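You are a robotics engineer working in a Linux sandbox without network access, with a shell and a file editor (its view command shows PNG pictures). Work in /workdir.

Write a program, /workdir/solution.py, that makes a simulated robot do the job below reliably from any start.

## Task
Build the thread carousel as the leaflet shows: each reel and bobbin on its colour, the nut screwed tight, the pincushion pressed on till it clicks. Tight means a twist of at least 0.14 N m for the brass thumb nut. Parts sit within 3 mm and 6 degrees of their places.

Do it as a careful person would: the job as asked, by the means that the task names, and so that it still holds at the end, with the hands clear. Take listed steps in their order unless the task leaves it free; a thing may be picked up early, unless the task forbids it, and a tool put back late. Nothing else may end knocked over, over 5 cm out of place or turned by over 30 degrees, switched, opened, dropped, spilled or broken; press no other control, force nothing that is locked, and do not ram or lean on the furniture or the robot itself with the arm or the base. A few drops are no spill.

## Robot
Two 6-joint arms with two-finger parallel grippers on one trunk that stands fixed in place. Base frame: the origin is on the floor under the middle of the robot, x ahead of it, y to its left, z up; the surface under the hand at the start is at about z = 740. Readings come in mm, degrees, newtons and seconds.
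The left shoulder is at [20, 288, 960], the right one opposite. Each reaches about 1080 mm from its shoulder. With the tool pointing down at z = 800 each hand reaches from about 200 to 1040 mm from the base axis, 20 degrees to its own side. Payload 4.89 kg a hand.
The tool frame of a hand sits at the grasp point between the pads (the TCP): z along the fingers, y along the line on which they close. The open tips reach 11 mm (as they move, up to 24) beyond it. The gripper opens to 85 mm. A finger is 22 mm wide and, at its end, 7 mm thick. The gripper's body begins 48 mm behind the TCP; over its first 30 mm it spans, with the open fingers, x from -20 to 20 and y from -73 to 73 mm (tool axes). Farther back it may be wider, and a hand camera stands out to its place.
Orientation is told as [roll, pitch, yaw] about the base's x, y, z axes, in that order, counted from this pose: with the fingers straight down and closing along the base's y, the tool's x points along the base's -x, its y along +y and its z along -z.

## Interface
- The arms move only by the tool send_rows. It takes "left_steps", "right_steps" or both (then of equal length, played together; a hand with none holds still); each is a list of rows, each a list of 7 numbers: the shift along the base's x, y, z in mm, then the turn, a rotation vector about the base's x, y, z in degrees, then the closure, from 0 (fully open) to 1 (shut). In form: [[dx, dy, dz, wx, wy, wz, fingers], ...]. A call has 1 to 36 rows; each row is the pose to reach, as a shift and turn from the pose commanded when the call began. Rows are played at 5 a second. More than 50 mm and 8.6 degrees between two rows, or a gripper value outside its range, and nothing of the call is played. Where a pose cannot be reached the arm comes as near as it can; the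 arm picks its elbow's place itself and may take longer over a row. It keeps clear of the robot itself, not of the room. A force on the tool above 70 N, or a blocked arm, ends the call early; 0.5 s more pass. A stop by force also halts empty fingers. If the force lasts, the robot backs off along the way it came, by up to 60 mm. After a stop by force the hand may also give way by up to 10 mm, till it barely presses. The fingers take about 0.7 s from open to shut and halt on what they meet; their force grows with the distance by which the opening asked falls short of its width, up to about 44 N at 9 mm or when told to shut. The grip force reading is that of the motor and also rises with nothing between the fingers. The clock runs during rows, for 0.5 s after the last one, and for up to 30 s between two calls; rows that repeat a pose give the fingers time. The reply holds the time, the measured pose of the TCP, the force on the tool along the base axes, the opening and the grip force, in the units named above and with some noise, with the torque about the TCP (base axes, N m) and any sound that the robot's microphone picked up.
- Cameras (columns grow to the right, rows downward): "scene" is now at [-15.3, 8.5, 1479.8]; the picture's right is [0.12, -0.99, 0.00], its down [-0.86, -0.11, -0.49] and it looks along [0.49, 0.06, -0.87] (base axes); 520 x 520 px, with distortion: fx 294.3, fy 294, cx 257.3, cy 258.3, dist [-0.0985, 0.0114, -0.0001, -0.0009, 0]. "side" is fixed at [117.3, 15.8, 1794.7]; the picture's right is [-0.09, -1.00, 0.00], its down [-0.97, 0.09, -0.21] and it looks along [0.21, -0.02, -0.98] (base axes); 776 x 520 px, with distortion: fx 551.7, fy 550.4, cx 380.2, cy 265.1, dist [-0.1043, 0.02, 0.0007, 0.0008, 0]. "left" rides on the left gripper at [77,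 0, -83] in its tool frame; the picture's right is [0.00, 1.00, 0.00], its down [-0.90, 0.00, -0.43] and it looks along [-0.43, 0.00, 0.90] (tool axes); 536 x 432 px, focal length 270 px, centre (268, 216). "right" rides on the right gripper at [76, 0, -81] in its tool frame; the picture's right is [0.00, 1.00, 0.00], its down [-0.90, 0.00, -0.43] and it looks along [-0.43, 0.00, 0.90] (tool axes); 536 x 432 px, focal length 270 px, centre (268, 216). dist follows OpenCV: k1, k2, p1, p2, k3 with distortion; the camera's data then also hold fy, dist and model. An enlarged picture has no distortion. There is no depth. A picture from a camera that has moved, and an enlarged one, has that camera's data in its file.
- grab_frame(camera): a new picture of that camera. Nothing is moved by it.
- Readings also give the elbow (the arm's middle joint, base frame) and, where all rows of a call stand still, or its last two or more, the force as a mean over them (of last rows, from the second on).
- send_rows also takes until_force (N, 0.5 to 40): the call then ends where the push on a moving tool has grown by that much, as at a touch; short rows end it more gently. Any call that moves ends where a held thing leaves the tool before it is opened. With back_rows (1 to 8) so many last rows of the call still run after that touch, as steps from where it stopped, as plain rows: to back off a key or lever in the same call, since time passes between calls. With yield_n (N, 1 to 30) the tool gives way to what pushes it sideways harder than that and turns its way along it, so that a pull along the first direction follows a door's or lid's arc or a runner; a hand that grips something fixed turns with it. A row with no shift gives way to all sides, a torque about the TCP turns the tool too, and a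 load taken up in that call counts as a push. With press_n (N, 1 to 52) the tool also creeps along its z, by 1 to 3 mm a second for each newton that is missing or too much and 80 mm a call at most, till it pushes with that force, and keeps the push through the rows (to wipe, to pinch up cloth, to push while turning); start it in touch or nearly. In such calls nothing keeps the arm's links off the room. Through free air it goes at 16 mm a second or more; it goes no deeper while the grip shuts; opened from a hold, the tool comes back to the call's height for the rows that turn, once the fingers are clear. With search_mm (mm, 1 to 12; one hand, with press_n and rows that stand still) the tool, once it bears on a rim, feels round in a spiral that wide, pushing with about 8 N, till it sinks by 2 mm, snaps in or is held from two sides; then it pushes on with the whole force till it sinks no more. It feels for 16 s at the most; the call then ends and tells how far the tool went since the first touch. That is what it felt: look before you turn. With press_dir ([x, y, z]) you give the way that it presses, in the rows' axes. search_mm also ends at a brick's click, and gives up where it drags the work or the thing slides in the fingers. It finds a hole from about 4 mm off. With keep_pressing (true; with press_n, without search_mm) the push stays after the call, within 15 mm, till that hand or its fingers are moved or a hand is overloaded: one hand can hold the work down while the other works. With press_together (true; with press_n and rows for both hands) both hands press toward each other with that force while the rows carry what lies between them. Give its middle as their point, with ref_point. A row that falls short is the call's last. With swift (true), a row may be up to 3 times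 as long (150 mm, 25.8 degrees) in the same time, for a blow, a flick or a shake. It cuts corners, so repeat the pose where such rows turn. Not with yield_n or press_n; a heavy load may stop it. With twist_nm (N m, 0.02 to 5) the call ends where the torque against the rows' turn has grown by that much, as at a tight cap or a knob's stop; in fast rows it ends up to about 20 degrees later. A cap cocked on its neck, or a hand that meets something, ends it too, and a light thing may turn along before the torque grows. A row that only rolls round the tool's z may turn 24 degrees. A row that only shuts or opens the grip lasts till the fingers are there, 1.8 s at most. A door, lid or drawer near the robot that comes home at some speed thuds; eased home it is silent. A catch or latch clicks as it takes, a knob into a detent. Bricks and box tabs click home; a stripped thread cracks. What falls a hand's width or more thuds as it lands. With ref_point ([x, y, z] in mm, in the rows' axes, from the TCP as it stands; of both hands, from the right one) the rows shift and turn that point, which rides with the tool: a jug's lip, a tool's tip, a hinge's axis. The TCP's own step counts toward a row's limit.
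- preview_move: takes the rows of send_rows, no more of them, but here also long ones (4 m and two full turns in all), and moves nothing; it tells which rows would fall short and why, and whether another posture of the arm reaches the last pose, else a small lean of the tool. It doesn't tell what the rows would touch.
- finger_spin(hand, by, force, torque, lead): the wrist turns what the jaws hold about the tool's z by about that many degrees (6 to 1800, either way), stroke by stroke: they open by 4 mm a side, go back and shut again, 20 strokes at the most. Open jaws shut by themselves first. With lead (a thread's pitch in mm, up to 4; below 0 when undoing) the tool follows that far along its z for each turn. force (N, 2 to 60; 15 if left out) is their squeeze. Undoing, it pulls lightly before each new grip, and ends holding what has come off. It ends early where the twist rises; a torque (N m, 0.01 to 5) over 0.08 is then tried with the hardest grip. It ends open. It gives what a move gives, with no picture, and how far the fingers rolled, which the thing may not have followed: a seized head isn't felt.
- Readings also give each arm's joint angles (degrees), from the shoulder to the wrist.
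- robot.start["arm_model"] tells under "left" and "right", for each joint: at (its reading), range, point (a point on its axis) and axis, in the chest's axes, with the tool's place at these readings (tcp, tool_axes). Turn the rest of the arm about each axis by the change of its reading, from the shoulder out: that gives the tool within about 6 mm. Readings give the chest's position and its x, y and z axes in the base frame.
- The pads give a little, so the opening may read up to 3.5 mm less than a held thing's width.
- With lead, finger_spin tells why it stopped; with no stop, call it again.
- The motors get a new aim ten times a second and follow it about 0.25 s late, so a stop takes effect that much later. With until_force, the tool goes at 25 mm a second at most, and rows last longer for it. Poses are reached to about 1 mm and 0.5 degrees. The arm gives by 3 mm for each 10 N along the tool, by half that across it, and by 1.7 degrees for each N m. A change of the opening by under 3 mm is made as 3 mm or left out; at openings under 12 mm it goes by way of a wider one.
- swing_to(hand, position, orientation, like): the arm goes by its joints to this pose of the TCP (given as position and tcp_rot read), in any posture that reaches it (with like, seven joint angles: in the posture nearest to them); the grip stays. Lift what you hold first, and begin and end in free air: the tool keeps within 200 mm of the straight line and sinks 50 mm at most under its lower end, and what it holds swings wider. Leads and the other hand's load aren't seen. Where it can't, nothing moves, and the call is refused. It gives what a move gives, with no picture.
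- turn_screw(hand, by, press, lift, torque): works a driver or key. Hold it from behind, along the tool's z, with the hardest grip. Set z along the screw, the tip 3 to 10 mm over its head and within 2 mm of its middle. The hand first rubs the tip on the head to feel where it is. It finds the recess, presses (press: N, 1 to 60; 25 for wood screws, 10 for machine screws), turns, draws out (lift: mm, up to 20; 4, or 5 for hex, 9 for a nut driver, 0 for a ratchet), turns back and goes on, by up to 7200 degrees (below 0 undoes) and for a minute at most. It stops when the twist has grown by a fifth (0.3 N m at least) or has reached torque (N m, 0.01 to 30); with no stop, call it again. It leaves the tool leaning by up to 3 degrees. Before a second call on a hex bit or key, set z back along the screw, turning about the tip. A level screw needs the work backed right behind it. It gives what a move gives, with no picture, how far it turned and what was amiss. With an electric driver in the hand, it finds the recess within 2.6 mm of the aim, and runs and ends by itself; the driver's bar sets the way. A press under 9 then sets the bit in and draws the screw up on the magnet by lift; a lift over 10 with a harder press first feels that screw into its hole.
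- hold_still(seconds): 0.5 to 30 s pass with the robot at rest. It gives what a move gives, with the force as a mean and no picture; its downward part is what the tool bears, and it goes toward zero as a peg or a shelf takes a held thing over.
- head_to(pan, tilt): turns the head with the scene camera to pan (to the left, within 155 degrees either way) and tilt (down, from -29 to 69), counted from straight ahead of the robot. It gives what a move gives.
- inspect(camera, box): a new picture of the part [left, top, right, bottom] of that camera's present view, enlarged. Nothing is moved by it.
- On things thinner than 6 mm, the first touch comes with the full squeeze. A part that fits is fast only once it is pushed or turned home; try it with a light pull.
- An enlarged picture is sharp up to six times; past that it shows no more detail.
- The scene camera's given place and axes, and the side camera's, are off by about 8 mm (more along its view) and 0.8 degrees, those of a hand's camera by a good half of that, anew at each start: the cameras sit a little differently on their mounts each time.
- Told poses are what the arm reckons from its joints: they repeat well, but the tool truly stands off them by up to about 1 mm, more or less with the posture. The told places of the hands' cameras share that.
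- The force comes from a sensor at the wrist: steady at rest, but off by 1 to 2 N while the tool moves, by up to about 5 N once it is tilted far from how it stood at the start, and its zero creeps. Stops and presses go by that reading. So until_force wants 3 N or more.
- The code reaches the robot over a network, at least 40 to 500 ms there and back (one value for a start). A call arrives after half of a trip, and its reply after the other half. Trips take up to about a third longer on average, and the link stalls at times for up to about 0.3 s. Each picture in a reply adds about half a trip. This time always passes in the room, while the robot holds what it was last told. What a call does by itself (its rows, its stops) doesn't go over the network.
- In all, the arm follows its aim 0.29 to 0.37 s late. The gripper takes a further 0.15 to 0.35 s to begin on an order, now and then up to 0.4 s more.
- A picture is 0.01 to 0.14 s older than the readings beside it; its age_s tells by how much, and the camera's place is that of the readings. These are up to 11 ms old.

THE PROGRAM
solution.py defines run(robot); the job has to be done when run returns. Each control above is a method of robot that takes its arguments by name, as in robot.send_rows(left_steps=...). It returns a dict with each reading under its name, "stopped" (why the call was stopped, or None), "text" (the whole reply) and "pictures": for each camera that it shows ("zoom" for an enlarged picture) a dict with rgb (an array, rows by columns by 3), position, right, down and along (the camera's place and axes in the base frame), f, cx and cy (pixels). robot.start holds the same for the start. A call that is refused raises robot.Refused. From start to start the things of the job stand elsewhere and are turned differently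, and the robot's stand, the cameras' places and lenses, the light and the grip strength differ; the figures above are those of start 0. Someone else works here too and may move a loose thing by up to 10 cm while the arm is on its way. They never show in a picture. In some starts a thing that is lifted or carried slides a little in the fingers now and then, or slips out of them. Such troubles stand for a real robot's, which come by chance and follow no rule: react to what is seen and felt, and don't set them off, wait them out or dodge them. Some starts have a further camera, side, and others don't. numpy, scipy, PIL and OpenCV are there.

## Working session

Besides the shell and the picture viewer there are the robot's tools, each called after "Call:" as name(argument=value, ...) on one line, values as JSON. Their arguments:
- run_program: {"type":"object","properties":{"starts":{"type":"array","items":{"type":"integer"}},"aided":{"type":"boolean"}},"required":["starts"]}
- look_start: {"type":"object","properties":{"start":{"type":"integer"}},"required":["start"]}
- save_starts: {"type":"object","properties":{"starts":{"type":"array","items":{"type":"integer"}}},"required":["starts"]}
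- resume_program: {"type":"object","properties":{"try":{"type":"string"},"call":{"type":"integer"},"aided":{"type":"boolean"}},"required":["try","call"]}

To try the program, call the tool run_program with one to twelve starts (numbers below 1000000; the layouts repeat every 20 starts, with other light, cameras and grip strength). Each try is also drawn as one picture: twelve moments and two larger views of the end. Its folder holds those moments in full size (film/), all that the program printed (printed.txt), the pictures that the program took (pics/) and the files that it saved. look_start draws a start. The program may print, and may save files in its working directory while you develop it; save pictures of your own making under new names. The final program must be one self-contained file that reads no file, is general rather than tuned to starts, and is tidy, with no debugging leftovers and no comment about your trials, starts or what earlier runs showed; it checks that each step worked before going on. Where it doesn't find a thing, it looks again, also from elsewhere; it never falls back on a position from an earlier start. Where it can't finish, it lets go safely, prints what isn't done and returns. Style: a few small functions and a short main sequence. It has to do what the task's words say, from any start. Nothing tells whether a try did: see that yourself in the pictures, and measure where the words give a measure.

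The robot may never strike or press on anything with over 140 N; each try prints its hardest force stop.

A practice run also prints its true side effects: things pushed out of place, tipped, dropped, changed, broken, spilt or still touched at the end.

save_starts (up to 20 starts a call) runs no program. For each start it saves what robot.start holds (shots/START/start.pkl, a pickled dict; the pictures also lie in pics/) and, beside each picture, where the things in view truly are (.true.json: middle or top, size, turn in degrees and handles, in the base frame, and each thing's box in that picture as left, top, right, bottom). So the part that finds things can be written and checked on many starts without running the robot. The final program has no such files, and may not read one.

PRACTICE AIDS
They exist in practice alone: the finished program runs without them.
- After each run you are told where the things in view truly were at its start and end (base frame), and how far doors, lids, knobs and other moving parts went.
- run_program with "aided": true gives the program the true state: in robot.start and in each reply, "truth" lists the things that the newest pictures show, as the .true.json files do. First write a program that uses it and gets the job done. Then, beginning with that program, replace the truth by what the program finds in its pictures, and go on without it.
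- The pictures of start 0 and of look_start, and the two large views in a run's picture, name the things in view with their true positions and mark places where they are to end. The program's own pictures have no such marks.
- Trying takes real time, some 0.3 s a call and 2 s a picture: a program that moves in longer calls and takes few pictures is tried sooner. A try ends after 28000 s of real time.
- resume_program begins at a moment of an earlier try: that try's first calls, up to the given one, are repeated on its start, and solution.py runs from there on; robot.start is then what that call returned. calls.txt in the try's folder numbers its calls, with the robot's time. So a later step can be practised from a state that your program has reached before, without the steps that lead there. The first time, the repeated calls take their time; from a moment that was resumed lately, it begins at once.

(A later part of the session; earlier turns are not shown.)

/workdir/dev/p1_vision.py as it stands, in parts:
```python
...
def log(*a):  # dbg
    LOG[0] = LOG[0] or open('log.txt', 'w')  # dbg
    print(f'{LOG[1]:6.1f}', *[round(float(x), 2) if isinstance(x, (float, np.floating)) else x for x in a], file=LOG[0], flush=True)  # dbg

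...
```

Call:
run_program(starts=[34,36,37,38,39,25,28,32,33,30,22,35])

```text
start 34: the program ran to its end; ended at 1054 s after 568 calls; force stops 0; side effects: none; picture: runs/020_start34/film.png
truly, at the start (base frame, mm): carousel foot middle [563.0, 138.0, 826.0], turned -106.0 degrees; white bearing ring middle [427.0, 297.0, 750.0], turned -90.0 degrees; large turntable middle [601.0, 427.0, 763.0], turned -90.0 degrees; long brown spacer middle [721.0, 361.0, 760.0], turned -134.0 degrees; white bearing ring middle [659.0, 312.0, 750.0], turned -105.0 degrees; small turntable middle [450.0, 391.0, 758.0], turned -1.0 degrees; black collar middle [564.0, 267.0, 751.0], turned 145.0 degrees; red cotton reel middle [717.0, -101.0, 759.0], turned 163.0 degrees; red plastic bobbin middle [535.0, -292.0, 746.0], turned 17.0 degrees; orange cotton reel middle [455.0, -80.0, 764.0], turned -30.0 degrees; orange plastic bobbin middle [657.0, -232.0, 751.0], turned 47.0 degrees; yellow cotton reel middle [636.0, -169.0, 764.0], turned -90.0 degrees; yellow plastic bobbin middle [417.0, -31.0, 751.0], turned 140.0 degrees; green cotton reel middle [544.0, -60.0, 764.0], turned -135.0 degrees; green plastic bobbin middle [460.0, -32.0, 751.0], turned -163.0 degrees; blue cotton reel middle [654.0, -68.0, 764.0], turned 144.0 degrees
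truly, at the end (base frame, mm): carousel foot middle [564.0, 138.0, 826.0], turned -107.0 degrees; white bearing ring middle [564.0, 138.0, 841.0], turned -88.0 degrees; large turntable middle [564.0, 138.0, 786.0], turned -90.0 degrees; long brown spacer middle [563.0, 138.0, 816.0], turned -129.0 degrees; white bearing ring middle [564.0, 139.0, 763.0], turned -106.0 degrees; small turntable middle [564.0, 138.0, 859.0], turned -2.0 degrees; black collar middle [564.0, 138.0, 878.0], turned 145.0 degrees; red cotton reel middle [512.0, 138.0, 795.0], turned -137.0 degrees; red plastic bobbin middle [564.0, 98.0, 860.0], turned -34.0 degrees; orange cotton reel middle [537.0, 94.0, 795.0], turned -50.0 degrees; orange plastic bobbin middle [598.0, 117.0, 860.0], turned 66.0 degrees; yellow cotton reel middle [590.0, 93.0, 795.0], turned -42.0 degrees; yellow plastic bobbin middle [599.0, 156.0, 860.0], turned -172.0 degrees; green cotton reel middle [616.0, 138.0, 795.0], turned -76.0 degrees; green plastic bobbin middle [566.0, 176.0, 860.0], turned -165.0 degrees; blue cotton reel middle [590.0, 183.0, 795.0], turned -157.0 degrees
The carousel is built.

start 36: the program ran to its end; ended at 1182 s after 559 calls; force stops 0; side effects: none; picture: runs/020_start36/film.png
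truly, at the start (base frame, mm): carousel foot middle [444.0, 134.0, 826.0], turned -155.0 degrees; white bearing ring middle [359.0, 276.0, 750.0], turned -172.0 degrees; large turntable middle [501.0, 427.0, 763.0], turned -90.0 degrees; long brown spacer middle [543.0, 297.0, 765.0], turned -90.0 degrees; white bearing ring middle [499.0, 277.0, 750.0], turned -55.0 degrees; small turntable middle [345.0, 427.0, 758.0], turned -90.0 degrees; black collar middle [469.0, 327.0, 751.0], turned -91.0 degrees; red cotton reel middle [536.0, -37.0, 764.0], turned -90.0 degrees; red plastic bobbin middle [307.0, -211.0, 751.0], turned 166.0 degrees; orange cotton reel middle [305.0, -56.0, 764.0], turned -168.0 degrees; orange plastic bobbin middle [440.0, -117.0, 751.0], turned -106.0 degrees; yellow cotton reel middle [544.0, -191.0, 764.0], turned -84.0 degrees; yellow plastic bobbin middle [392.0, -239.0, 751.0], turned 80.0 degrees; green cotton reel middle [307.0, -104.0, 764.0], turned -72.0 degrees; green plastic bobbin middle [300.0, -296.0, 746.0], turned -104.0 degrees; blue cotton reel middle [621.0, -163.0, 759.0], turned 179.0 degrees
truly, at the end (base frame, mm): carousel foot middle [443.0, 135.0, 826.0], turned -156.0 degrees; white bearing ring middle [443.0, 135.0, 841.0], turned -172.0 degrees; large turntable middle [443.0, 134.0, 786.0], turned -91.0 degrees; long brown spacer middle [444.0, 135.0, 816.0], turned -91.0 degrees; white bearing ring middle [444.0, 134.0, 763.0], turned -55.0 degrees; small turntable middle [443.0, 134.0, 859.0], turned -89.0 degrees; black collar middle [443.0, 134.0, 878.0], turned -89.0 degrees; red cotton reel middle [392.0, 135.0, 795.0], turned -50.0 degrees; red plastic bobbin middle [405.0, 134.0, 860.0],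 turned 167.0 degrees; orange cotton reel middle [417.0, 90.0, 795.0], turned -119.0 degrees; orange plastic bobbin middle [425.0, 101.0, 860.0], turned -36.0 degrees; yellow cotton reel middle [468.0, 89.0, 795.0], turned -5.0 degrees; yellow plastic bobbin middle [463.0, 101.0, 860.0], turned 129.0 degrees; green cotton reel middle [496.0, 134.0, 795.0], turned -178.0 degrees; green plastic bobbin middle [482.0, 135.0, 860.0], turned -25.0 degrees; blue cotton reel middle [470.0, 179.0, 795.0], turned -142.0 degrees
The carousel is built.

start 37: the program ran to its end; ended at 1451 s after 780 calls; force stops 0; side effects: none; picture: runs/020_start37/film.png
truly, at the start (base frame, mm): carousel foot middle [449.0, 9.0, 826.0], turned -87.0 degrees; white bearing ring middle [330.0, 220.0, 750.0], turned 47.0 degrees; large turntable middle [501.0, 327.0, 763.0], turned -90.0 degrees; long brown spacer middle [533.0, 224.0, 765.0], turned 59.0 degrees; white bearing ring middle [630.0, 173.0, 745.0], turned 78.0 degrees; small turntable middle [350.0, 338.0, 758.0], turned 95.0 degrees; black collar middle [489.0, 224.0, 751.0], turned 39.0 degrees; red cotton reel middle [618.0, -136.0, 759.0], turned -11.0 degrees; red plastic bobbin middle [378.0, -283.0, 751.0], turned -25.0 degrees; orange cotton reel middle [472.0, -137.0, 764.0], turned -90.0 degrees; orange plastic bobbin middle [315.0, -343.0, 751.0], turned -80.0 degrees; yellow cotton reel middle [517.0, -324.0, 764.0], turned 90.0 degrees; yellow plastic bobbin middle [454.0, -392.0, 746.0], turned -18.0 degrees; green cotton reel middle [469.0, -214.0, 764.0], turned 15.0 degrees; green plastic bobbin middle [426.0, -217.0, 751.0], turned 7.0 degrees; blue cotton reel middle [620.0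, -274.0, 759.0], turned -67.0 degrees
truly, at the end (base frame, mm): carousel foot middle [450.0, 9.0, 826.0], turned -87.0 degrees; white bearing ring middle [450.0, 9.0, 763.0], turned 48.0 degrees; large turntable middle [450.0, 9.0, 786.0], turned -89.0 degrees; long brown spacer middle [450.0, 9.0, 816.0], turned 60.0 degrees; white bearing ring middle [450.0, 9.0, 841.0], turned 78.0 degrees; small turntable middle [450.0, 10.0, 859.0], turned 95.0 degrees; black collar middle [449.0, 9.0, 878.0], turned 39.0 degrees; red cotton reel middle [398.0, 8.0, 795.0], turned -50.0 degrees; red plastic bobbin middle [489.0, 13.0, 860.0], turned -26.0 degrees; orange cotton reel middle [424.0, -36.0, 795.0], turned -120.0 degrees; orange plastic bobbin middle [466.0, 45.0, 860.0], turned -81.0 degrees; yellow cotton reel middle [477.0, -36.0, 795.0], turned 129.0 degrees; yellow plastic bobbin middle [428.0, 41.0, 860.0], turned -27.0 degrees; green cotton reel middle [502.0, 10.0, 795.0], turned 84.0 degrees; green plastic bobbin middle [411.0, 6.0, 860.0], turned 27.0 degrees; blue cotton reel middle [475.0, 54.0, 795.0], turned -7.0 degrees
the purple reel: it is no longer where it was
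the yellow bobbin: the hand touched something on its way down
the nut: the right hand is caught
the nut: it is not to be seen
the nut: it is not to be seen
the nut: it is not to be seen
the nut: it is not to be seen
the nut: it is not to be seen
the nut: it is not to be seen
Not done: the nut, tightening the nut, the pincushion, pressing the pincushion home

start 38: the program ran to its end; ended at 1187 s after 564 calls; force stops 0; side effects: none; picture: runs/020_start38/film.png
truly, at the start (base frame, mm): carousel foot middle [410.0, 30.0, 826.0], turned -120.0 degrees; white bearing ring middle [301.0, 202.0, 750.0], turned -63.0 degrees; large turntable middle [451.0, 327.0, 763.0], turned -90.0 degrees; long brown spacer middle [511.0, 181.0, 765.0], turned -104.0 degrees; white bearing ring middle [349.0, 197.0, 750.0], turned -90.0 degrees; small turntable middle [295.0, 327.0, 758.0], turned -90.0 degrees; black collar middle [563.0, 242.0, 746.0], turned 86.0 degrees; red cotton reel middle [580.0, -210.0, 759.0], turned 3.0 degrees; red plastic bobbin middle [340.0, -201.0, 751.0], turned -152.0 degrees; orange cotton reel middle [408.0, -132.0, 764.0], turned 81.0 degrees; orange plastic bobbin middle [248.0, -195.0, 751.0], turned 86.0 degrees; yellow cotton reel middle [486.0, -269.0, 764.0], turned -90.0 degrees; yellow plastic bobbin middle [378.0, -177.0, 751.0], turned -1.0 degrees; green cotton reel middle [398.0, -388.0, 759.0], turned 102.0 degrees; green plastic bobbin middle [420.0, -189.0, 751.0], turned -80.0 degrees; blue cotton reel middle [476.0, -218.0, 764.0], turned 8.0 degrees
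truly, at the end (base frame, mm): carousel foot middle [410.0, 31.0, 826.0], turned -120.0 degrees; white bearing ring middle [410.0, 31.0, 841.0], turned -61.0 degrees; large turntable middle [410.0, 30.0, 786.0], turned -99.0 degrees; long brown spacer middle [410.0, 31.0, 816.0], turned -105.0 degrees; white bearing ring middle [411.0, 30.0, 763.0], turned -90.0 degrees; small turntable middle [410.0, 31.0, 859.0], turned -88.0 degrees; black collar middle [410.0, 30.0, 878.0], turned 86.0 degrees; red cotton reel middle [359.0, 39.0, 795.0], turned 4.0 degrees; red plastic bobbin middle [372.0, 30.0, 860.0], turned -150.0 degrees; orange cotton reel middle [378.0, -9.0, 795.0], turned 142.0 degrees; orange plastic bobbin middle [392.0, -4.0, 860.0], turned 17.0 degrees; yellow cotton reel middle [428.0, -18.0, 795.0], turned -29.0 degrees; yellow plastic bobbin middle [431.0, -3.0, 860.0], turned 19.0 degrees; green cotton reel middle [462.0, 22.0, 795.0], turned 11.0 degrees; green plastic bobbin middle [450.0, 32.0, 860.0], turned -20.0 degrees; blue cotton reel middle [443.0, 71.0, 795.0], turned 47.0 degrees
The carousel is built.

start 39: the program ran to its end; ended at 1045 s after 567 calls; force stops 0; side effects: none; picture: runs/020_start39/film.png
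truly, at the start (base frame, mm): carousel foot middle [542.0, 123.0, 826.0], turned -70.0 degrees; white bearing ring middle [395.0, 307.0, 750.0], turned 153.0 degrees; large turntable middle [601.0, 427.0, 763.0], turned -90.0 degrees; long brown spacer middle [730.0, 400.0, 760.0], turned -69.0 degrees; white bearing ring middle [520.0, 275.0, 750.0], turned -111.0 degrees; small turntable middle [445.0, 427.0, 758.0], turned -90.0 degrees; black collar middle [592.0, 325.0, 751.0], turned 121.0 degrees; red cotton reel middle [716.0, -59.0, 759.0], turned 108.0 degrees; red plastic bobbin middle [395.0, -160.0, 751.0], turned 118.0 degrees; orange cotton reel middle [572.0, -37.0, 764.0], turned -90.0 degrees; orange plastic bobbin middle [497.0, -157.0, 751.0], turned -90.0 degrees; yellow cotton reel middle [636.0, -169.0, 764.0], turned -90.0 degrees; yellow plastic bobbin middle [435.0, -37.0, 751.0], turned -90.0 degrees; green cotton reel middle [549.0, -96.0, 764.0], turned 37.0 degrees; green plastic bobbin middle [419.0, -92.0, 751.0], turned -54.0 degrees; blue cotton reel middle [717.0, -117.0, 759.0], turned -84.0 degrees
truly, at the end (base frame, mm): carousel foot middle [542.0, 123.0, 826.0], turned -71.0 degrees; white bearing ring middle [543.0, 123.0, 841.0], turned 151.0 degrees; large turntable middle [542.0, 123.0, 786.0], turned -91.0 degrees; white bearing ring middle [542.0, 124.0, 763.0], turned -112.0 degrees; small turntable middle [542.0, 123.0, 859.0], turned -89.0 degrees; black collar middle [543.0, 123.0, 878.0], turned 120.0 degrees; red cotton reel middle [491.0, 124.0, 795.0], turned 78.0 degrees; red plastic bobbin middle [504.0, 122.0, 860.0], turned 119.0 degrees; orange cotton reel middle [516.0, 78.0, 795.0], turned -111.0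 degrees; orange plastic bobbin middle [523.0, 90.0, 860.0], turned -19.0 degrees; yellow cotton reel middle [568.0, 78.0, 795.0], turned -81.0 degrees; yellow plastic bobbin middle [562.0, 90.0, 860.0], turned -30.0 degrees; green cotton reel middle [595.0, 122.0, 795.0], turned 96.0 degrees; green plastic bobbin middle [580.0, 124.0, 860.0], turned -3.0 degrees; blue cotton reel middle [568.0, 168.0, 795.0], turned -65.0 degrees; blue plastic bobbin middle [561.0, 158.0, 860.0], turned 17.0 degrees
The carousel is built.

start 25: the program ran to its end; ended at 1065 s after 566 calls; force stops 0; side effects: none; picture: runs/020_start25/film.png
truly, at the start (base frame, mm): carousel foot middle [667.0, 131.0, 826.0], turned -94.0 degrees; white bearing ring middle [551.0, 325.0, 750.0], turned 96.0 degrees; large turntable middle [701.0, 427.0, 763.0], turned -90.0 degrees; long brown spacer middle [775.0, 287.0, 765.0], turned 86.0 degrees; white bearing ring middle [626.0, 303.0, 750.0], turned -116.0 degrees; small turntable middle [556.0, 420.0, 758.0], turned -173.0 degrees; black collar middle [825.0, 365.0, 746.0], turned 41.0 degrees; red cotton reel middle [735.0, -118.0, 764.0], turned 30.0 degrees; red plastic bobbin middle [565.0, -235.0, 751.0], turned -107.0 degrees; orange cotton reel middle [589.0, -41.0, 764.0], turned -100.0 degrees; orange plastic bobbin middle [544.0, -169.0, 751.0], turned 20.0 degrees; yellow cotton reel middle [736.0, -169.0, 764.0], turned -90.0 degrees; yellow plastic bobbin middle [605.0, -90.0, 751.0], turned 171.0 degrees; green cotton reel middle [731.0, -33.0, 764.0], turned -93.0 degrees; green plastic bobbin middle [545.0, -96.0, 751.0], turned 62.0 degrees; blue cotton reel middle [829.0, -170.0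, 759.0], turned -71.0 degrees
truly, at the end (base frame, mm): carousel foot middle [667.0, 131.0, 826.0], turned -95.0 degrees; white bearing ring middle [666.0, 131.0, 763.0], turned 85.0 degrees; large turntable middle [667.0, 131.0, 786.0], turned -90.0 degrees; long brown spacer middle [667.0, 131.0, 816.0], turned 90.0 degrees; white bearing ring middle [667.0, 131.0, 841.0], turned -118.0 degrees; small turntable middle [666.0, 131.0, 859.0], turned -172.0 degrees; black collar middle [667.0, 131.0, 878.0], turned 41.0 degrees; red cotton reel middle [615.0, 130.0, 795.0], turned 30.0 degrees; red plastic bobbin middle [662.0, 171.0, 860.0], turned -107.0 degrees; orange cotton reel middle [641.0, 85.0, 795.0], turned -131.0 degrees; orange plastic bobbin middle [631.0, 146.0, 860.0], turned -50.0 degrees; yellow cotton reel middle [693.0, 86.0, 795.0], turned -51.0 degrees; yellow plastic bobbin middle [636.0, 108.0, 860.0], turned -159.0 degrees; green cotton reel middle [719.0, 131.0, 795.0], turned -44.0 degrees; green plastic bobbin middle [671.0, 93.0, 860.0], turned 112.0 degrees; blue cotton reel middle [692.0, 176.0, 795.0], turned -42.0 degrees
The carousel is built.

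start 28: the program ran to its end; ended at 1032 s after 561 calls; force stops 0; side effects: none; picture: runs/020_start28/film.png
truly, at the start (base frame, mm): carousel foot middle [446.0, -11.0, 826.0], turned -85.0 degrees; white bearing ring middle [353.0, 192.0, 750.0], turned -99.0 degrees; large turntable middle [501.0, 277.0, 763.0], turned -90.0 degrees; long brown spacer middle [511.0, 123.0, 765.0], turned 19.0 degrees; white bearing ring middle [422.0, 167.0, 750.0], turned 99.0 degrees; small turntable middle [345.0, 277.0, 758.0], turned -90.0 degrees; black collar middle [610.0, 182.0, 746.0], turned -157.0 degrees; red cotton reel middle [531.0, -266.0, 764.0], turned 168.0 degrees; red plastic bobbin middle [374.0, -213.0, 751.0], turned -29.0 degrees; orange cotton reel middle [382.0, -352.0, 764.0], turned 168.0 degrees; orange plastic bobbin middle [333.0, -428.0, 746.0], turned -49.0 degrees; yellow cotton reel middle [536.0, -319.0, 764.0], turned -90.0 degrees; yellow plastic bobbin middle [383.0, -441.0, 746.0], turned 4.0 degrees; green cotton reel middle [460.0, -210.0, 764.0], turned 17.0 degrees; green plastic bobbin middle [448.0, -445.0, 746.0], turned -165.0 degrees; blue cotton reel middle [624.0, -265.0, 759.0], turned 38.0 degrees
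truly, at the end (base frame, mm): carousel foot middle [446.0, -11.0, 826.0], turned -87.0 degrees; white bearing ring middle [445.0, -11.0, 763.0], turned -81.0 degrees; large turntable middle [445.0, -11.0, 786.0], turned -81.0 degrees; long brown spacer middle [446.0, -11.0, 816.0], turned 13.0 degrees; white bearing ring middle [446.0, -11.0, 841.0], turned 103.0 degrees; small turntable middle [446.0, -11.0, 859.0], turned -90.0 degrees; black collar middle [446.0, -10.0, 878.0], turned -163.0 degrees; red cotton reel middle [395.0, -20.0, 795.0], turned 156.0 degrees; red plastic bobbin middle [407.0, -11.0, 860.0], turned -29.0 degrees; orange cotton reel middle [427.0, -59.0, 795.0], turned 146.0 degrees; orange plastic bobbin middle [426.0, -45.0, 860.0], turned -59.0 degrees; yellow cotton reel middle [479.0, -51.0, 795.0], turned -42.0 degrees; yellow plastic bobbin middle [466.0, -45.0, 860.0], turned 52.0 degrees; green cotton reel middle [497.0, -3.0, 795.0], turned 65.0 degrees; green plastic bobbin middle [485.0, -11.0, 860.0], turned -109.0 degrees; blue cotton reel middle [464.0, 38.0, 795.0], turned 46.0 degrees
The carousel is built.

start 32: the program ran to its end; ended at 1189 s after 580 calls; force stops 0; side effects: none; picture: runs/020_start32/film.png
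truly, at the start (base frame, mm): carousel foot middle [449.0, 122.0, 826.0], turned -101.0 degrees; white bearing ring middle [327.0, 297.0, 750.0], turned -90.0 degrees; large turntable middle [501.0, 427.0, 763.0], turned -90.0 degrees; long brown spacer middle [631.0, 305.0, 760.0], turned 104.0 degrees; white bearing ring middle [469.0, 290.0, 750.0], turned 173.0 degrees; small turntable middle [337.0, 445.0, 758.0], turned 147.0 degrees; black collar middle [578.0, 324.0, 751.0], turned 0.0 degrees; red cotton reel middle [556.0, -64.0, 764.0], turned -43.0 degrees; red plastic bobbin middle [319.0, -270.0, 746.0], turned -31.0 degrees; orange cotton reel middle [461.0, -90.0, 764.0], turned 34.0 degrees; orange plastic bobbin middle [358.0, -148.0, 751.0], turned -27.0 degrees; yellow cotton reel middle [519.0, -210.0, 764.0], turned -95.0 degrees; yellow plastic bobbin middle [301.0, -20.0, 751.0], turned -89.0 degrees; green cotton reel middle [408.0, -156.0, 764.0], turned 34.0 degrees; green plastic bobbin middle [385.0, -54.0, 751.0], turned 60.0 degrees; blue cotton reel middle [618.0, -161.0, 759.0], turned -50.0 degrees
truly, at the end (base frame, mm): carousel foot middle [449.0, 122.0, 826.0], turned -102.0 degrees; white bearing ring middle [449.0, 122.0, 763.0], turned -91.0 degrees; large turntable middle [449.0, 122.0, 786.0], turned -90.0 degrees; long brown spacer middle [449.0, 122.0, 816.0], turned 103.0 degrees; white bearing ring middle [449.0, 121.0, 841.0], turned 172.0 degrees; small turntable middle [449.0, 122.0, 859.0], turned 146.0 degrees; black collar middle [449.0, 121.0, 878.0], turned -1.0 degrees; red cotton reel middle [397.0, 121.0, 795.0], turned -82.0 degrees; red plastic bobbin middle [471.0, 155.0, 860.0], turned -42.0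 degrees; orange cotton reel middle [424.0, 76.0, 795.0], turned 4.0 degrees; orange plastic bobbin middle [431.0, 158.0, 860.0], turned 21.0 degrees; yellow cotton reel middle [475.0, 76.0, 795.0], turned -26.0 degrees; yellow plastic bobbin middle [409.0, 125.0, 860.0], turned -50.0 degrees; green cotton reel middle [502.0, 122.0, 795.0], turned 92.0 degrees; green plastic bobbin middle [427.0, 90.0, 860.0], turned -21.0 degrees; blue cotton reel middle [474.0, 167.0, 795.0], turned 19.0 degrees
the spacer: it is no longer where it was
The carousel is built.

start 33: the program ran to its end; ended at 1090 s after 572 calls; force stops 0; side effects: none; picture: runs/020_start33/film.png
truly, at the start (base frame, mm): carousel foot middle [566.0, 126.0, 826.0], turned -76.0 degrees; white bearing ring middle [432.0, 324.0, 750.0], turned 66.0 degrees; large turntable middle [601.0, 427.0, 763.0], turned -90.0 degrees; long brown spacer middle [674.0, 287.0, 765.0], turned -146.0 degrees; white bearing ring middle [499.0, 297.0, 750.0], turned -90.0 degrees; small turntable middle [440.0, 461.0, 758.0], turned 175.0 degrees; black collar middle [595.0, 326.0, 751.0], turned -36.0 degrees; red cotton reel middle [636.0, -37.0, 764.0], turned -90.0 degrees; red plastic bobbin middle [409.0, -293.0, 746.0], turned 89.0 degrees; orange cotton reel middle [551.0, -20.0, 764.0], turned 80.0 degrees; orange plastic bobbin middle [492.0, -56.0, 751.0], turned -179.0 degrees; yellow cotton reel middle [631.0, -191.0, 764.0], turned 153.0 degrees; yellow plastic bobbin middle [450.0, -150.0, 751.0], turned -94.0 degrees; green cotton reel middle [414.0, -34.0, 764.0], turned -158.0 degrees; green plastic bobbin middle [486.0, -232.0, 751.0], turned -33.0 degrees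; blue cotton reel middle [728.0, -182.0, 759.0], turned -17.0 degrees
truly, at the end (base frame, mm): carousel foot middle [566.0, 125.0, 826.0], turned -77.0 degrees; white bearing ring middle [566.0, 125.0, 841.0], turned 65.0 degrees; large turntable middle [566.0, 125.0, 786.0], turned -120.0 degrees; long brown spacer middle [566.0, 125.0, 816.0], turned -149.0 degrees; white bearing ring middle [566.0, 125.0, 763.0], turned -91.0 degrees; small turntable middle [566.0, 125.0, 859.0], turned 175.0 degrees; black collar middle [566.0, 125.0, 878.0], turned -36.0 degrees; red cotton reel middle [521.0, 151.0, 795.0], turned -80.0 degrees; red plastic bobbin middle [570.0, 165.0, 860.0], turned 139.0 degrees; orange cotton reel middle [521.0, 98.0, 795.0], turned 140.0 degrees; orange plastic bobbin middle [535.0, 148.0, 860.0], turned 142.0 degrees; yellow cotton reel middle [566.0, 73.0, 795.0], turned -147.0 degrees; yellow plastic bobbin middle [532.0, 109.0, 860.0], turned -74.0 degrees; green cotton reel middle [611.0, 99.0, 795.0], turned 92.0 degrees; green plastic bobbin middle [563.0, 87.0, 860.0], turned -32.0 degrees; blue cotton reel middle [611.0, 151.0, 795.0], turned 33.0 degrees
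the purple bobbin: the fingers did not close on it
The carousel is built.

start 30: the program ran to its end; ended at 1382 s after 643 calls; force stops 0; side effects: none; picture: runs/020_start30/film.png
truly, at the start (base frame, mm): carousel foot middle [775.0, 127.0, 826.0], turned -107.0 degrees; white bearing ring middle [594.0, 318.0, 750.0], turned -13.0 degrees; large turntable middle [801.0, 427.0, 763.0], turned -90.0 degrees; long brown spacer middle [813.0, 294.0, 765.0], turned -42.0 degrees; white bearing ring middle [699.0, 297.0, 750.0], turned -90.0 degrees; small turntable middle [633.0, 439.0, 758.0], turned -2.0 degrees; black collar middle [743.0, 304.0, 751.0], turned -104.0 degrees; red cotton reel middle [824.0, -89.0, 764.0], turned -156.0 degrees; red plastic bobbin middle [607.0, -208.0, 751.0], turned -17.0 degrees; orange cotton reel middle [772.0, -37.0, 764.0], turned -90.0 degrees; orange plastic bobbin middle [674.0, -289.0, 746.0], turned 157.0 degrees; yellow cotton reel middle [836.0, -169.0, 764.0], turned -90.0 degrees; yellow plastic bobbin middle [667.0, -104.0, 751.0], turned 84.0 degrees; green cotton reel middle [672.0, -149.0, 764.0], turned -176.0 degrees; green plastic bobbin middle [726.0, -83.0, 751.0], turned -19.0 degrees; blue cotton reel middle [916.0, -56.0, 759.0], turned -133.0 degrees
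truly, at the end (base frame, mm): carousel foot middle [727.0, 153.0, 826.0], turned -110.0 degrees; white bearing ring middle [727.0, 153.0, 841.0], turned -15.0 degrees; large turntable middle [727.0, 153.0, 786.0], turned -90.0 degrees; long brown spacer middle [727.0, 154.0, 816.0], turned -47.0 degrees; white bearing ring middle [727.0, 153.0, 763.0], turned -90.0 degrees; small turntable middle [727.0, 153.0, 859.0], turned 0.0 degrees; black collar middle [727.0, 153.0, 878.0], turned -105.0 degrees; red cotton reel middle [676.0, 152.0, 795.0], turned -167.0 degrees; red plastic bobbin middle [728.0, 114.0, 860.0], turned -66.0 degrees; orange cotton reel middle [701.0, 108.0, 795.0], turned -111.0 degrees; orange plastic bobbin middle [762.0, 133.0, 860.0], turned 107.0 degrees; yellow cotton reel middle [753.0, 107.0, 795.0], turned -81.0 degrees; yellow plastic bobbin middle [762.0, 173.0, 860.0], turned -157.0 degrees; green cotton reel middle [779.0, 153.0, 795.0], turned -177.0 degrees; green plastic bobbin middle [728.0, 192.0, 860.0], turned -109.0 degrees; blue cotton reel middle [754.0, 197.0, 795.0], turned 156.0 degrees
the purple reel: it is no longer where it was
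the yellow bobbin: its peg is no longer where it was
The carousel is built.

start 22: the program ran to its end; ended at 1132 s after 556 calls; force stops 0; side effects: none; picture: runs/020_start22/film.png
truly, at the start (base frame, mm): carousel foot middle [407.0, 31.0, 826.0], turned 57.0 degrees; white bearing ring middle [244.0, 215.0, 750.0], turned 14.0 degrees; large turntable middle [451.0, 327.0, 763.0], turned -90.0 degrees; long brown spacer middle [530.0, 219.0, 765.0], turned 5.0 degrees; white bearing ring middle [351.0, 222.0, 750.0], turned -93.0 degrees; small turntable middle [295.0, 327.0, 758.0], turned -90.0 degrees; black collar middle [362.0, 166.0, 751.0], turned -53.0 degrees; red cotton reel middle [561.0, -193.0, 759.0], turned -20.0 degrees; red plastic bobbin middle [267.0, -272.0, 751.0], turned 14.0 degrees; orange cotton reel middle [355.0, -287.0, 764.0], turned 96.0 degrees; orange plastic bobbin middle [309.0, -380.0, 746.0], turned -111.0 degrees; yellow cotton reel middle [479.0, -334.0, 764.0], turned -108.0 degrees; yellow plastic bobbin middle [327.0, -212.0, 751.0], turned 159.0 degrees; green cotton reel middle [445.0, -184.0, 764.0], turned 85.0 degrees; green plastic bobbin middle [376.0, -147.0, 751.0], turned -93.0 degrees; blue cotton reel middle [573.0, -282.0, 759.0], turned 83.0 degrees
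truly, at the end (base frame, mm): carousel foot middle [408.0, 32.0, 826.0], turned 55.0 degrees; white bearing ring middle [408.0, 32.0, 841.0], turned 14.0 degrees; large turntable middle [408.0, 31.0, 786.0], turned -91.0 degrees; long brown spacer middle [408.0, 32.0, 816.0], turned -1.0 degrees; white bearing ring middle [408.0, 31.0, 763.0], turned -94.0 degrees; small turntable middle [408.0, 32.0, 859.0], turned -90.0 degrees; black collar middle [408.0, 31.0, 878.0], turned -54.0 degrees; red cotton reel middle [357.0, 32.0, 795.0], turned 9.0 degrees; red plastic bobbin middle [369.0, 31.0, 860.0], turned 14.0 degrees; orange cotton reel middle [382.0, -13.0, 795.0], turned 156.0 degrees; orange plastic bobbin middle [389.0, -2.0, 860.0], turned -121.0 degrees; yellow cotton reel middle [433.0, -14.0, 795.0], turned -50.0 degrees; yellow plastic bobbin middle [428.0, -2.0, 860.0], turned -131.0 degrees; green cotton reel middle [460.0, 32.0, 795.0], turned -26.0 degrees; green plastic bobbin middle [447.0, 32.0, 860.0], turned -34.0 degrees; blue cotton reel middle [435.0, 76.0, 795.0], turned 131.0 degrees
The carousel is built.

start 35: the program ran to its end; ended at 1051 s after 583 calls; force stops 0; side effects: none; picture: runs/020_start35/film.png
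truly, at the start (base frame, mm): carousel foot middle [410.0, 98.0, 826.0], turned -98.0 degrees; white bearing ring middle [277.0, 247.0, 750.0], turned -90.0 degrees; large turntable middle [451.0, 377.0, 763.0], turned -90.0 degrees; long brown spacer middle [524.0, 260.0, 765.0], turned 44.0 degrees; white bearing ring middle [402.0, 272.0, 750.0], turned 136.0 degrees; small turntable middle [295.0, 377.0, 758.0], turned -90.0 degrees; black collar middle [495.0, 216.0, 751.0], turned -169.0 degrees; red cotton reel middle [475.0, -156.0, 764.0], turned -64.0 degrees; red plastic bobbin middle [277.0, -104.0, 751.0], turned -24.0 degrees; orange cotton reel middle [341.0, -206.0, 764.0], turned -135.0 degrees; orange plastic bobbin middle [501.0, -266.0, 751.0], turned -63.0 degrees; yellow cotton reel middle [486.0, -219.0, 764.0], turned -90.0 degrees; yellow plastic bobbin middle [391.0, -346.0, 746.0], turned -70.0 degrees; green cotton reel middle [422.0, -153.0, 764.0], turned -90.0 degrees; green plastic bobbin middle [381.0, -136.0, 751.0], turned -117.0 degrees; blue cotton reel middle [560.0, -132.0, 759.0], turned 158.0 degrees
truly, at the end (base frame, mm): carousel foot middle [410.0, 99.0, 826.0], turned -101.0 degrees; white bearing ring middle [410.0, 99.0, 841.0], turned -90.0 degrees; large turntable middle [410.0, 99.0, 786.0], turned -92.0 degrees; long brown spacer middle [410.0, 99.0, 816.0], turned 43.0 degrees; white bearing ring middle [410.0, 99.0, 763.0], turned 133.0 degrees; small turntable middle [410.0, 99.0, 859.0], turned -92.0 degrees; black collar middle [410.0, 99.0, 878.0], turned -172.0 degrees; red cotton reel middle [359.0, 100.0, 795.0], turned -38.0 degrees; red plastic bobbin middle [371.0, 100.0, 860.0], turned -26.0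 degrees; orange cotton reel middle [383.0, 55.0, 795.0], turned -158.0 degrees; orange plastic bobbin middle [390.0, 66.0, 860.0], turned -135.0 degrees; yellow cotton reel middle [435.0, 52.0, 795.0], turned -43.0 degrees; yellow plastic bobbin middle [429.0, 64.0, 860.0], turned -42.0 degrees; green cotton reel middle [462.0, 97.0, 795.0], turned -33.0 degrees; green plastic bobbin middle [450.0, 98.0, 860.0], turned -60.0 degrees; blue cotton reel middle [437.0, 143.0, 795.0], turned -174.0 degrees
the red reel: it is no longer where it was
The carousel is built.
```

```bash
cd /workdir; awk '/STEP the nut/{f=1} f' runs/020_start37/log.txt | grep -v "choose" | cut -c1-260 | head -60
```

```text
 847.6 STEP the nut
 847.6   FETCH right
 852.6   move left [ 400.    460.31 1060.  ] 0 0 err [-0.4  -0.01 -0.2 ] [-0.1 -0.1  0.2] F [-0.2 -1.3  0.2] w 32.7 
 854.5   move right [ 409.82 -398.93  980.  ] 0.0 0 err [-0.42  0.23 -0.2 ] [-0.1  0.   0.2] F [-0.4  0.3 -0.3] w 38.1 
 854.5    pic 495
 854.5    spot 15 [(0.69, array([-0.42, -0.24,  0.  ])), (0.18, array([ 8.56, -6.2 ,  0.  ]))]
 854.5    fit [ 330.08 -398.56  753.93] [-0.4  -0.25 -0.01] 0.78
 859.7   move right [ 332.55 -401.51  801.83] -50.0 20 err [-0.25  0.61  0.47] [ 0.1 -0.2  0. ] F [-0.3  0.5 -0.1] w 38.1 
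 859.7    pic 497
 859.7    spot 15 [(0.64, array([0.3 , 0.09, 0.  ]))]
 859.7    fit [ 330.01 -397.97  756.61] [-0.07  0.59  2.67] 0.75
 861.9   move right [ 332.48 -400.92  785.5 ] -50.0 20 err [-0.18 -0.08  0.5 ] [ 0.1 -0.2  0. ] F [-0.2  1.1 -0.2] w 38.1 
 864.2   move right [ 332.48 -400.92  771.5 ] -50.0 20 err [-0.08  0.02  0.5 ] [ 0.1 -0.2  0. ] F [-0.6  1.1 -0.1] w 38.1 
 867.3   move right [ 332.45 -400.93  783.68] -50.0 19.93 err [ 0.05  0.03 -0.28] [ 0.1  -0.13 -0.  ] F [-0.4  0.9 -1.2] w 29.7 
 869.2 TEXT 502 send_rows ['heard: thud', 'stopped in row 6 (right hand): the held thing left the tool; the commanded pose is now the measured one']
 869.2   move right [ 332.46 -400.93  995.92] -50.0 19.9 err [  0.44  -0.07 -16.72] [ 0.2 -0.4 -0. ] F [-0.4  0.8 -0.6] w 19.2 STOP
 869.2 TROUBLE the nut the right hand is caught
 870.5   move right [ 332.9 -401.   995.6] -50.0 19.5 err [-0.2 -0.1  0.1] [0.1 0.1 0. ] F [-0.7  0.8 -1.1] w 19.2 
 873.2   move right [ 400.   -529.69 1060.  ] 0 0 err [ 0.2  -0.51  0.  ] [0.  0.  0.3] F [-1.   1.1 -0.5] w 18.9 
 876.7   move left [526.58  16.01 980.  ] 0.0 0 err [-0.48 -0.11 -0.2 ] [ 0.1 -0.1  0.2] F [ 0.2 -0.1  0.3] w 32.7 
 876.7    pic 506
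 876.7    carousel [array([450.4 ,  10.19, 853.5 ]), array([471.21,  44.38, 853.5 ]), array([462.38,  45.09, 853.5 ])]
 880.5   move left [ 400.    460.31 1060.  ] 0 0 err [-0.2  -0.11 -0.4 ] [-0.1 -0.1  0.2] F [-0.2 -0.9  0.7] w 32.7 
 883.0   move right [ 411.86 -264.92  990.8 ] 0 13.5 err [-0.16  0.22  0.1 ] [-0.1 -0.3  0. ] F [-0.5  0.5 -0.3] w 84.9 
 883.0    pic 509
 886.5   move right [ 418.52 -385.71  990.  ] 75 -12.5 err [ 0.08 -0.09  0.2 ] [-0.1  0.   0. ] F [-0.3  1.6 -0.4] w 84.9 
 886.5    pic 511
 890.1   move right [ 464.71 -264.92  980.  ] 0 0 err [-0.01  0.02  0.  ] [-0.2  0.1  0. ] F [-0.4  0.6 -0.2] w 84.9 
 890.1    pic 513
 893.6   move right [ 418.08 -143.79  990.  ] -75 -12.5 err [0.22 0.19 0.3 ] [ 0.3  0.  -0.1] F [-0.5  0.1 -0.2] w 84.9 
 893.6    pic 515
 893.6    part pincushion None [ 440.3  -316.76  773.51] 0 0.58 0.0 [  2.86   4.   142.32]
 899.8   move right [321.86 -29.92 990.8 ] 0 13.5 err [ 0.14 -0.18  0.1 ] [-0.1 -0.1 -0.1] F [-0.5  0.6 -0.7] w 84.9 
 899.8    pic 517
 903.4   move right [ 328.52 -150.71  990.  ] 75 -12.5 err [-0.42  0.11  0.5 ] [0. 0. 0.] F [-0.2  1.8 -0.2] w 84.9 
 903.4    pic 519
 906.9   move right [374.71 -29.92 980.  ] 0 0 err [-0.41 -0.08 -0.3 ] [-0.2 -0.1  0. ] F [-0.4  0.5  0. ] w 84.9 
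 906.9    pic 521
 910.5   move right [328.08  91.21 990.  ] -75 -12.5 err [0.02 0.09 0.  ] [-0.1 -0.1  0.1] F [-0.3  0.1 -0.7] w 84.9 
 910.5    pic 523
 917.3   move right [ 400.   -529.69 1060.  ] 0 0 err [-0.1  -0.01 -0.2 ] [ 0.1 -0.1  0. ] F [-0.5  1.2 -0.7] w 84.9 
 919.4   move left [411.09 292.74 995.01] 0 13.5 err [-0.49 -0.24 -0.11] [0.2 0.  0.2] F [ 0.3 -0.9  0.4] w 85.2 
 919.4    pic 526
 923.0   move left [410.04 162.21 990.  ] 75 -12.5 err [-0.14  0.29 -0.6 ] [-0.1  0.3  0. ] F [ 0.1 -0.2 -0.3] w 85.2 
 923.0    pic 528
 926.5   move left [462.1  292.74 983.39] 0 0 err [ 0.3   0.66 -0.19] [-0.1 -0.2  0. ] F [-0.1 -0.8  0.1] w 85.2 
 926.5    pic 530
 930.1   move left [424.39 412.25 990.  ] -75 -12.5 err [ 0.11 -0.05  0.3 ] [ 0.  -0.1  0. ] F [-0.4 -0.9  0.4] w 85.2 
 930.1    pic 532
 936.0   move left [ 400.    460.31 1060.  ] 0 0 err [-0.3  -0.31 -0.4 ] [0.1 0.1 0.1] F [-0.1 -1.1  0. ] w 85.2 
 938.3   move right [ 301.86 -319.92  990.8 ] 0 13.5 err [-0.46  0.12  0.3 ] [ 0.   0.  -0.1] F [-0.6  0.8 -0.7] w 84.9 
 938.3    pic 535
 941.9   move right [ 308.52 -440.71  990.  ] 75 -12.5 err [-0.12 -0.29  0.3 ] [-0.1  0.1  0. ] F [-0.5  1.9 -0.1] w 84.9 
 941.9    pic 537
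 945.4   move right [ 354.71 -319.92  980.  ] 0 0 err [ 0.39  0.42 -0.4 ] [0.  0.1 0. ] F [-0.6  0.9 -0.3] w 84.9 
 945.4    pic 539
 949.0   move right [ 308.08 -198.79  990.  ] -75 -12.5 err [ 0.02 -0.31 -0.3 ] [0.3 0.1 0.1] F [-0.8  0.4 -0.2] w 84.9 
 949.0    pic 541
 949.0    part pincushion None [ 440.47 -316.95  774.05] 3 0.52 0.0 [  2.75   4.   179.94]
 954.4   move right [ 521.86 -319.92  990.8 ] 0 13.5 err [ 0.44 -0.38 -0.2 ] [-0.1  0.2 -0.1] F [-0.8  0.9 -0.5] w 84.9 
```

```bash
cd /workdir; grep -E "STEP|TROUBLE|carousel|tip fit|MISSED|wheel|TEXT" runs/020_start30/log.txt | cut -c1-200 | head -90
```

```text
   0.0 STEP finding the parts
  52.8    carousel [array([725.89, 154.26, 758.  ])]
  54.9    carousel [array([726.86, 152.36, 758.  ])]
  54.9 STEP the ring
  83.0    tip fit [726.2  153.73 912.4 ] [-0.66  1.37 -0.6 ] 0.76
 107.3 STEP the large turntable
 133.0    tip fit [726.01 153.92 912.1 ] [-0.19  0.18 -0.9 ] 0.9
 156.9 STEP the red reel
 184.6    wheel 179.0 (np.float64(179.5), np.float32(0.69536036))
 203.2 STEP the orange reel
 224.0    wheel -179.61 (np.float64(179.0), np.float32(0.6793668))
 242.7 STEP the yellow reel
 264.2    wheel -179.32 (np.float64(180.5), np.float32(0.5388998))
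 282.9 STEP the green reel
 312.3    wheel -179.65 (np.float64(179.5), np.float32(0.33158085))
 330.9 STEP the blue reel
 410.1    wheel -178.49 (np.float64(180.0), np.float32(0.3595336))
 428.6 STEP the purple reel
 484.5 TROUBLE the purple reel it is no longer where it was
 487.0    carousel [array([726.57, 153.44, 776.  ])]
 534.6    wheel 180.0 (np.float64(182.0), np.float32(0.30217338))
 553.1 STEP the spacer
 576.5    tip fit [726.63 153.72 912.69] [ 0.06  0.28 -0.31] 0.75
 595.7 STEP the ring
 619.7    tip fit [726.9  153.75 912.32] [ 0.27  0.04 -0.68] 0.79
 636.9 STEP the small turntable
 668.4    tip fit [726.8  153.78 913.97] [-0.1   0.02  0.97] 0.64
 695.3 STEP the red bobbin
 721.5    wheel 268.0 (np.float64(267.5), np.float32(0.68528485))
 738.6 STEP the orange bobbin
 762.0    wheel -91.51 (np.float64(268.0), np.float32(0.59457564))
 779.4 STEP the yellow bobbin
 804.3    wheel -91.98 (np.float64(270.0), np.float32(0.508539))
 806.5 TROUBLE the yellow bobbin its peg is no longer where it was
 837.9    carousel [array([726.6, 154. , 853.5]), array([778.67, 259.5 , 853.5 ]), array([778.43, 247.16, 853.5 ])]
 859.5    wheel 270.0 (np.float64(270.0), np.float32(0.4341163))
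 876.8 STEP the green bobbin
 905.4    wheel -89.91 (np.float64(270.0), np.float32(0.41604242))
 923.7 STEP the blue bobbin
 948.4    wheel -89.17 (np.float64(270.5), np.float32(0.53084123))
 966.0 STEP the purple bobbin
 990.1    wheel -88.75 (np.float64(271.5), np.float32(0.4775046))
1007.5 STEP the collar
1039.8    tip fit [726.71 153.75 913.1 ] [ 0.11 -0.24  0.1 ] 0.74
1057.5 STEP the nut
1087.2    tip fit [726.21 153.32 912.15] [-0.5  -0.43 -0.85] 0.88
1103.7 STEP tightening the nut
1183.5 TEXT 582 finger_spin ['fingers rolled: 1050.0', 'strokes: 7']
1260.8 TEXT 588 finger_spin ['fingers rolled: 1050.0', 'strokes: 7']
1287.4 TEXT 594 finger_spin ['fingers rolled: 39.0', 'strokes: 2', 'stopped: the twist at the wrist rose to the torque asked for']
1310.2 STEP the pincushion
1340.9    tip fit [727.01 152.79 912.49] [-0.86  0.05 -0.51] 0.76
1357.2 STEP pressing the pincushion home
1375.5 TEXT 640 send_rows ['heard: snap']
1376.9 STEP []
```

View /workdir/runs/020_start37/film.png

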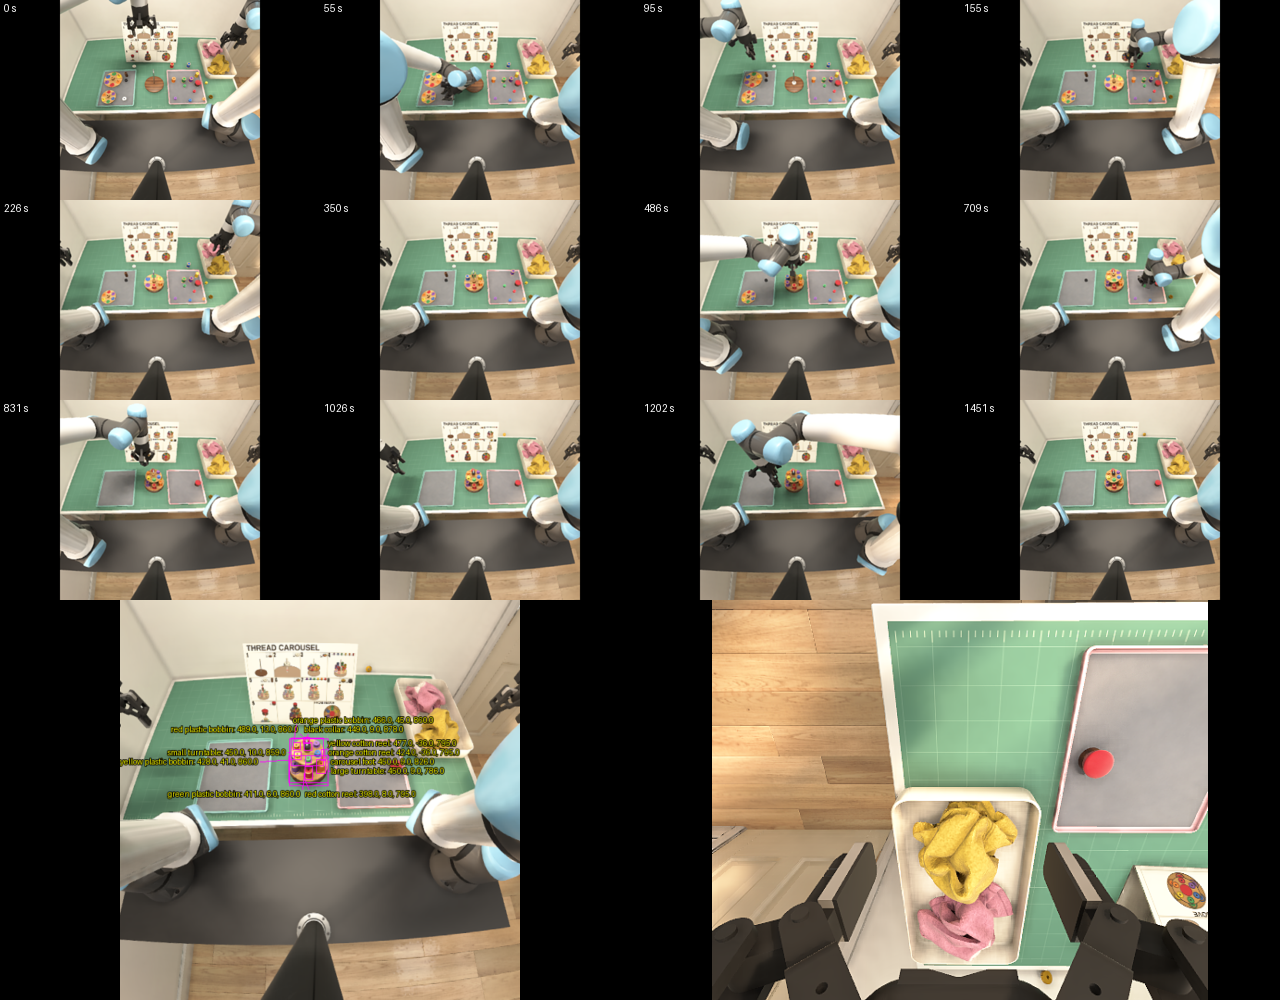

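```bash
cd /workdir; for d in runs/020*; do echo "== $d  misses $(grep -c MISSED $d/log.txt) twist $(grep '  twist ' $d/log.txt | awk '{print $4}' | sort -n | tail -1)"; python3 - $d <<'E'
import sys,re,numpy as np
for l in open(sys.argv[1]+'/log.txt'):
    if ' hold ' in l:
        v=[np.array(x.split(),float) for x in re.findall(r'\[([^\]]*)\]',l)]
        if abs(v[1]).max()>1.7 or abs(v[2]).max()>4: print(l[:150].rstrip())
    if 'TROUBLE' in l and 'not to be seen' not in l: print(l.rstrip())
    if 'TEXT' in l and 'snap' not in l and 'finger_spin' not in l and 'push' not in l: print(l[:220].rstrip())
E
done 2>&1 | cut -c1-230 | head -90
```

```text
== runs/020_start22  misses 0 twist 0.23
== runs/020_start25  misses 1 twist 0.24
== runs/020_start28  misses 1 twist 0.23
== runs/020_start30  misses 0 twist 0.22
 452.2    hold reel 0.5 [-1.96 -0.4  -1.84] moved [ -1.79   0.15 -12.07] [-20.79  -0.06  13.2 ] [24.05  0.05] 0.67
 484.5 TROUBLE the purple reel it is no longer where it was
 623.1    hold ring 0.5 [ 5.86 -0.03 13.52] moved [ 0.15 -0.01 -2.27] [0.23 0.07 0.  ] [-0.49  0.15] 0.79
 806.5 TROUBLE the yellow bobbin its peg is no longer where it was
== runs/020_start32  misses 1 twist 0.23
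 417.8 TROUBLE the spacer it is no longer where it was
== runs/020_start33  misses 0 twist 0.23
 682.8 TEXT 423 send_rows ['stopped in row 1 (right hand): the held thing left the tool; the commanded pose is now the measured one']
 684.1 TROUBLE the purple bobbin the fingers did not close on it
 735.9 TEXT 451 send_rows ['stopped in row 3 (right hand): the held thing left the tool; the commanded pose is now the measured one']
== runs/020_start34  misses 1 twist 0.21
== runs/020_start35  misses 1 twist 0.21
 142.9 TROUBLE the red reel it is no longer where it was
 362.8    hold reel 0.5 [-0.5   0.   11.04] moved [-1.08 -0.03  1.72] [1.07 0.04 0.4 ] [-0.67 -1.  ] 0.95
== runs/020_start36  misses 0 twist 0.21
== runs/020_start37  misses 0 twist 
 343.8 TROUBLE the purple reel it is no longer where it was
 532.3    hold small turntable 0.5 [ 1.23 -0.13 12.6 ] moved [ 1.11 -0.17  2.48] [0.55 0.54 0.01] [-0.44  0.68] 0.54
 646.1 TROUBLE the yellow bobbin the hand touched something on its way down
 869.2 TEXT 502 send_rows ['heard: thud', 'stopped in row 6 (right hand): the held thing left the tool; the commanded pose is now the measured one']
 869.2 TROUBLE the nut the right hand is caught
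== runs/020_start38  misses 1 twist 0.23
== runs/020_start39  misses 1 twist 0.22
 641.5    hold bobbin 0.5 [-0.95 -0.01 16.76] moved [-0.63  0.08  2.04] [ 0.54 -0.03  0.  ] [ 0.43 -0.54] 0.94
```

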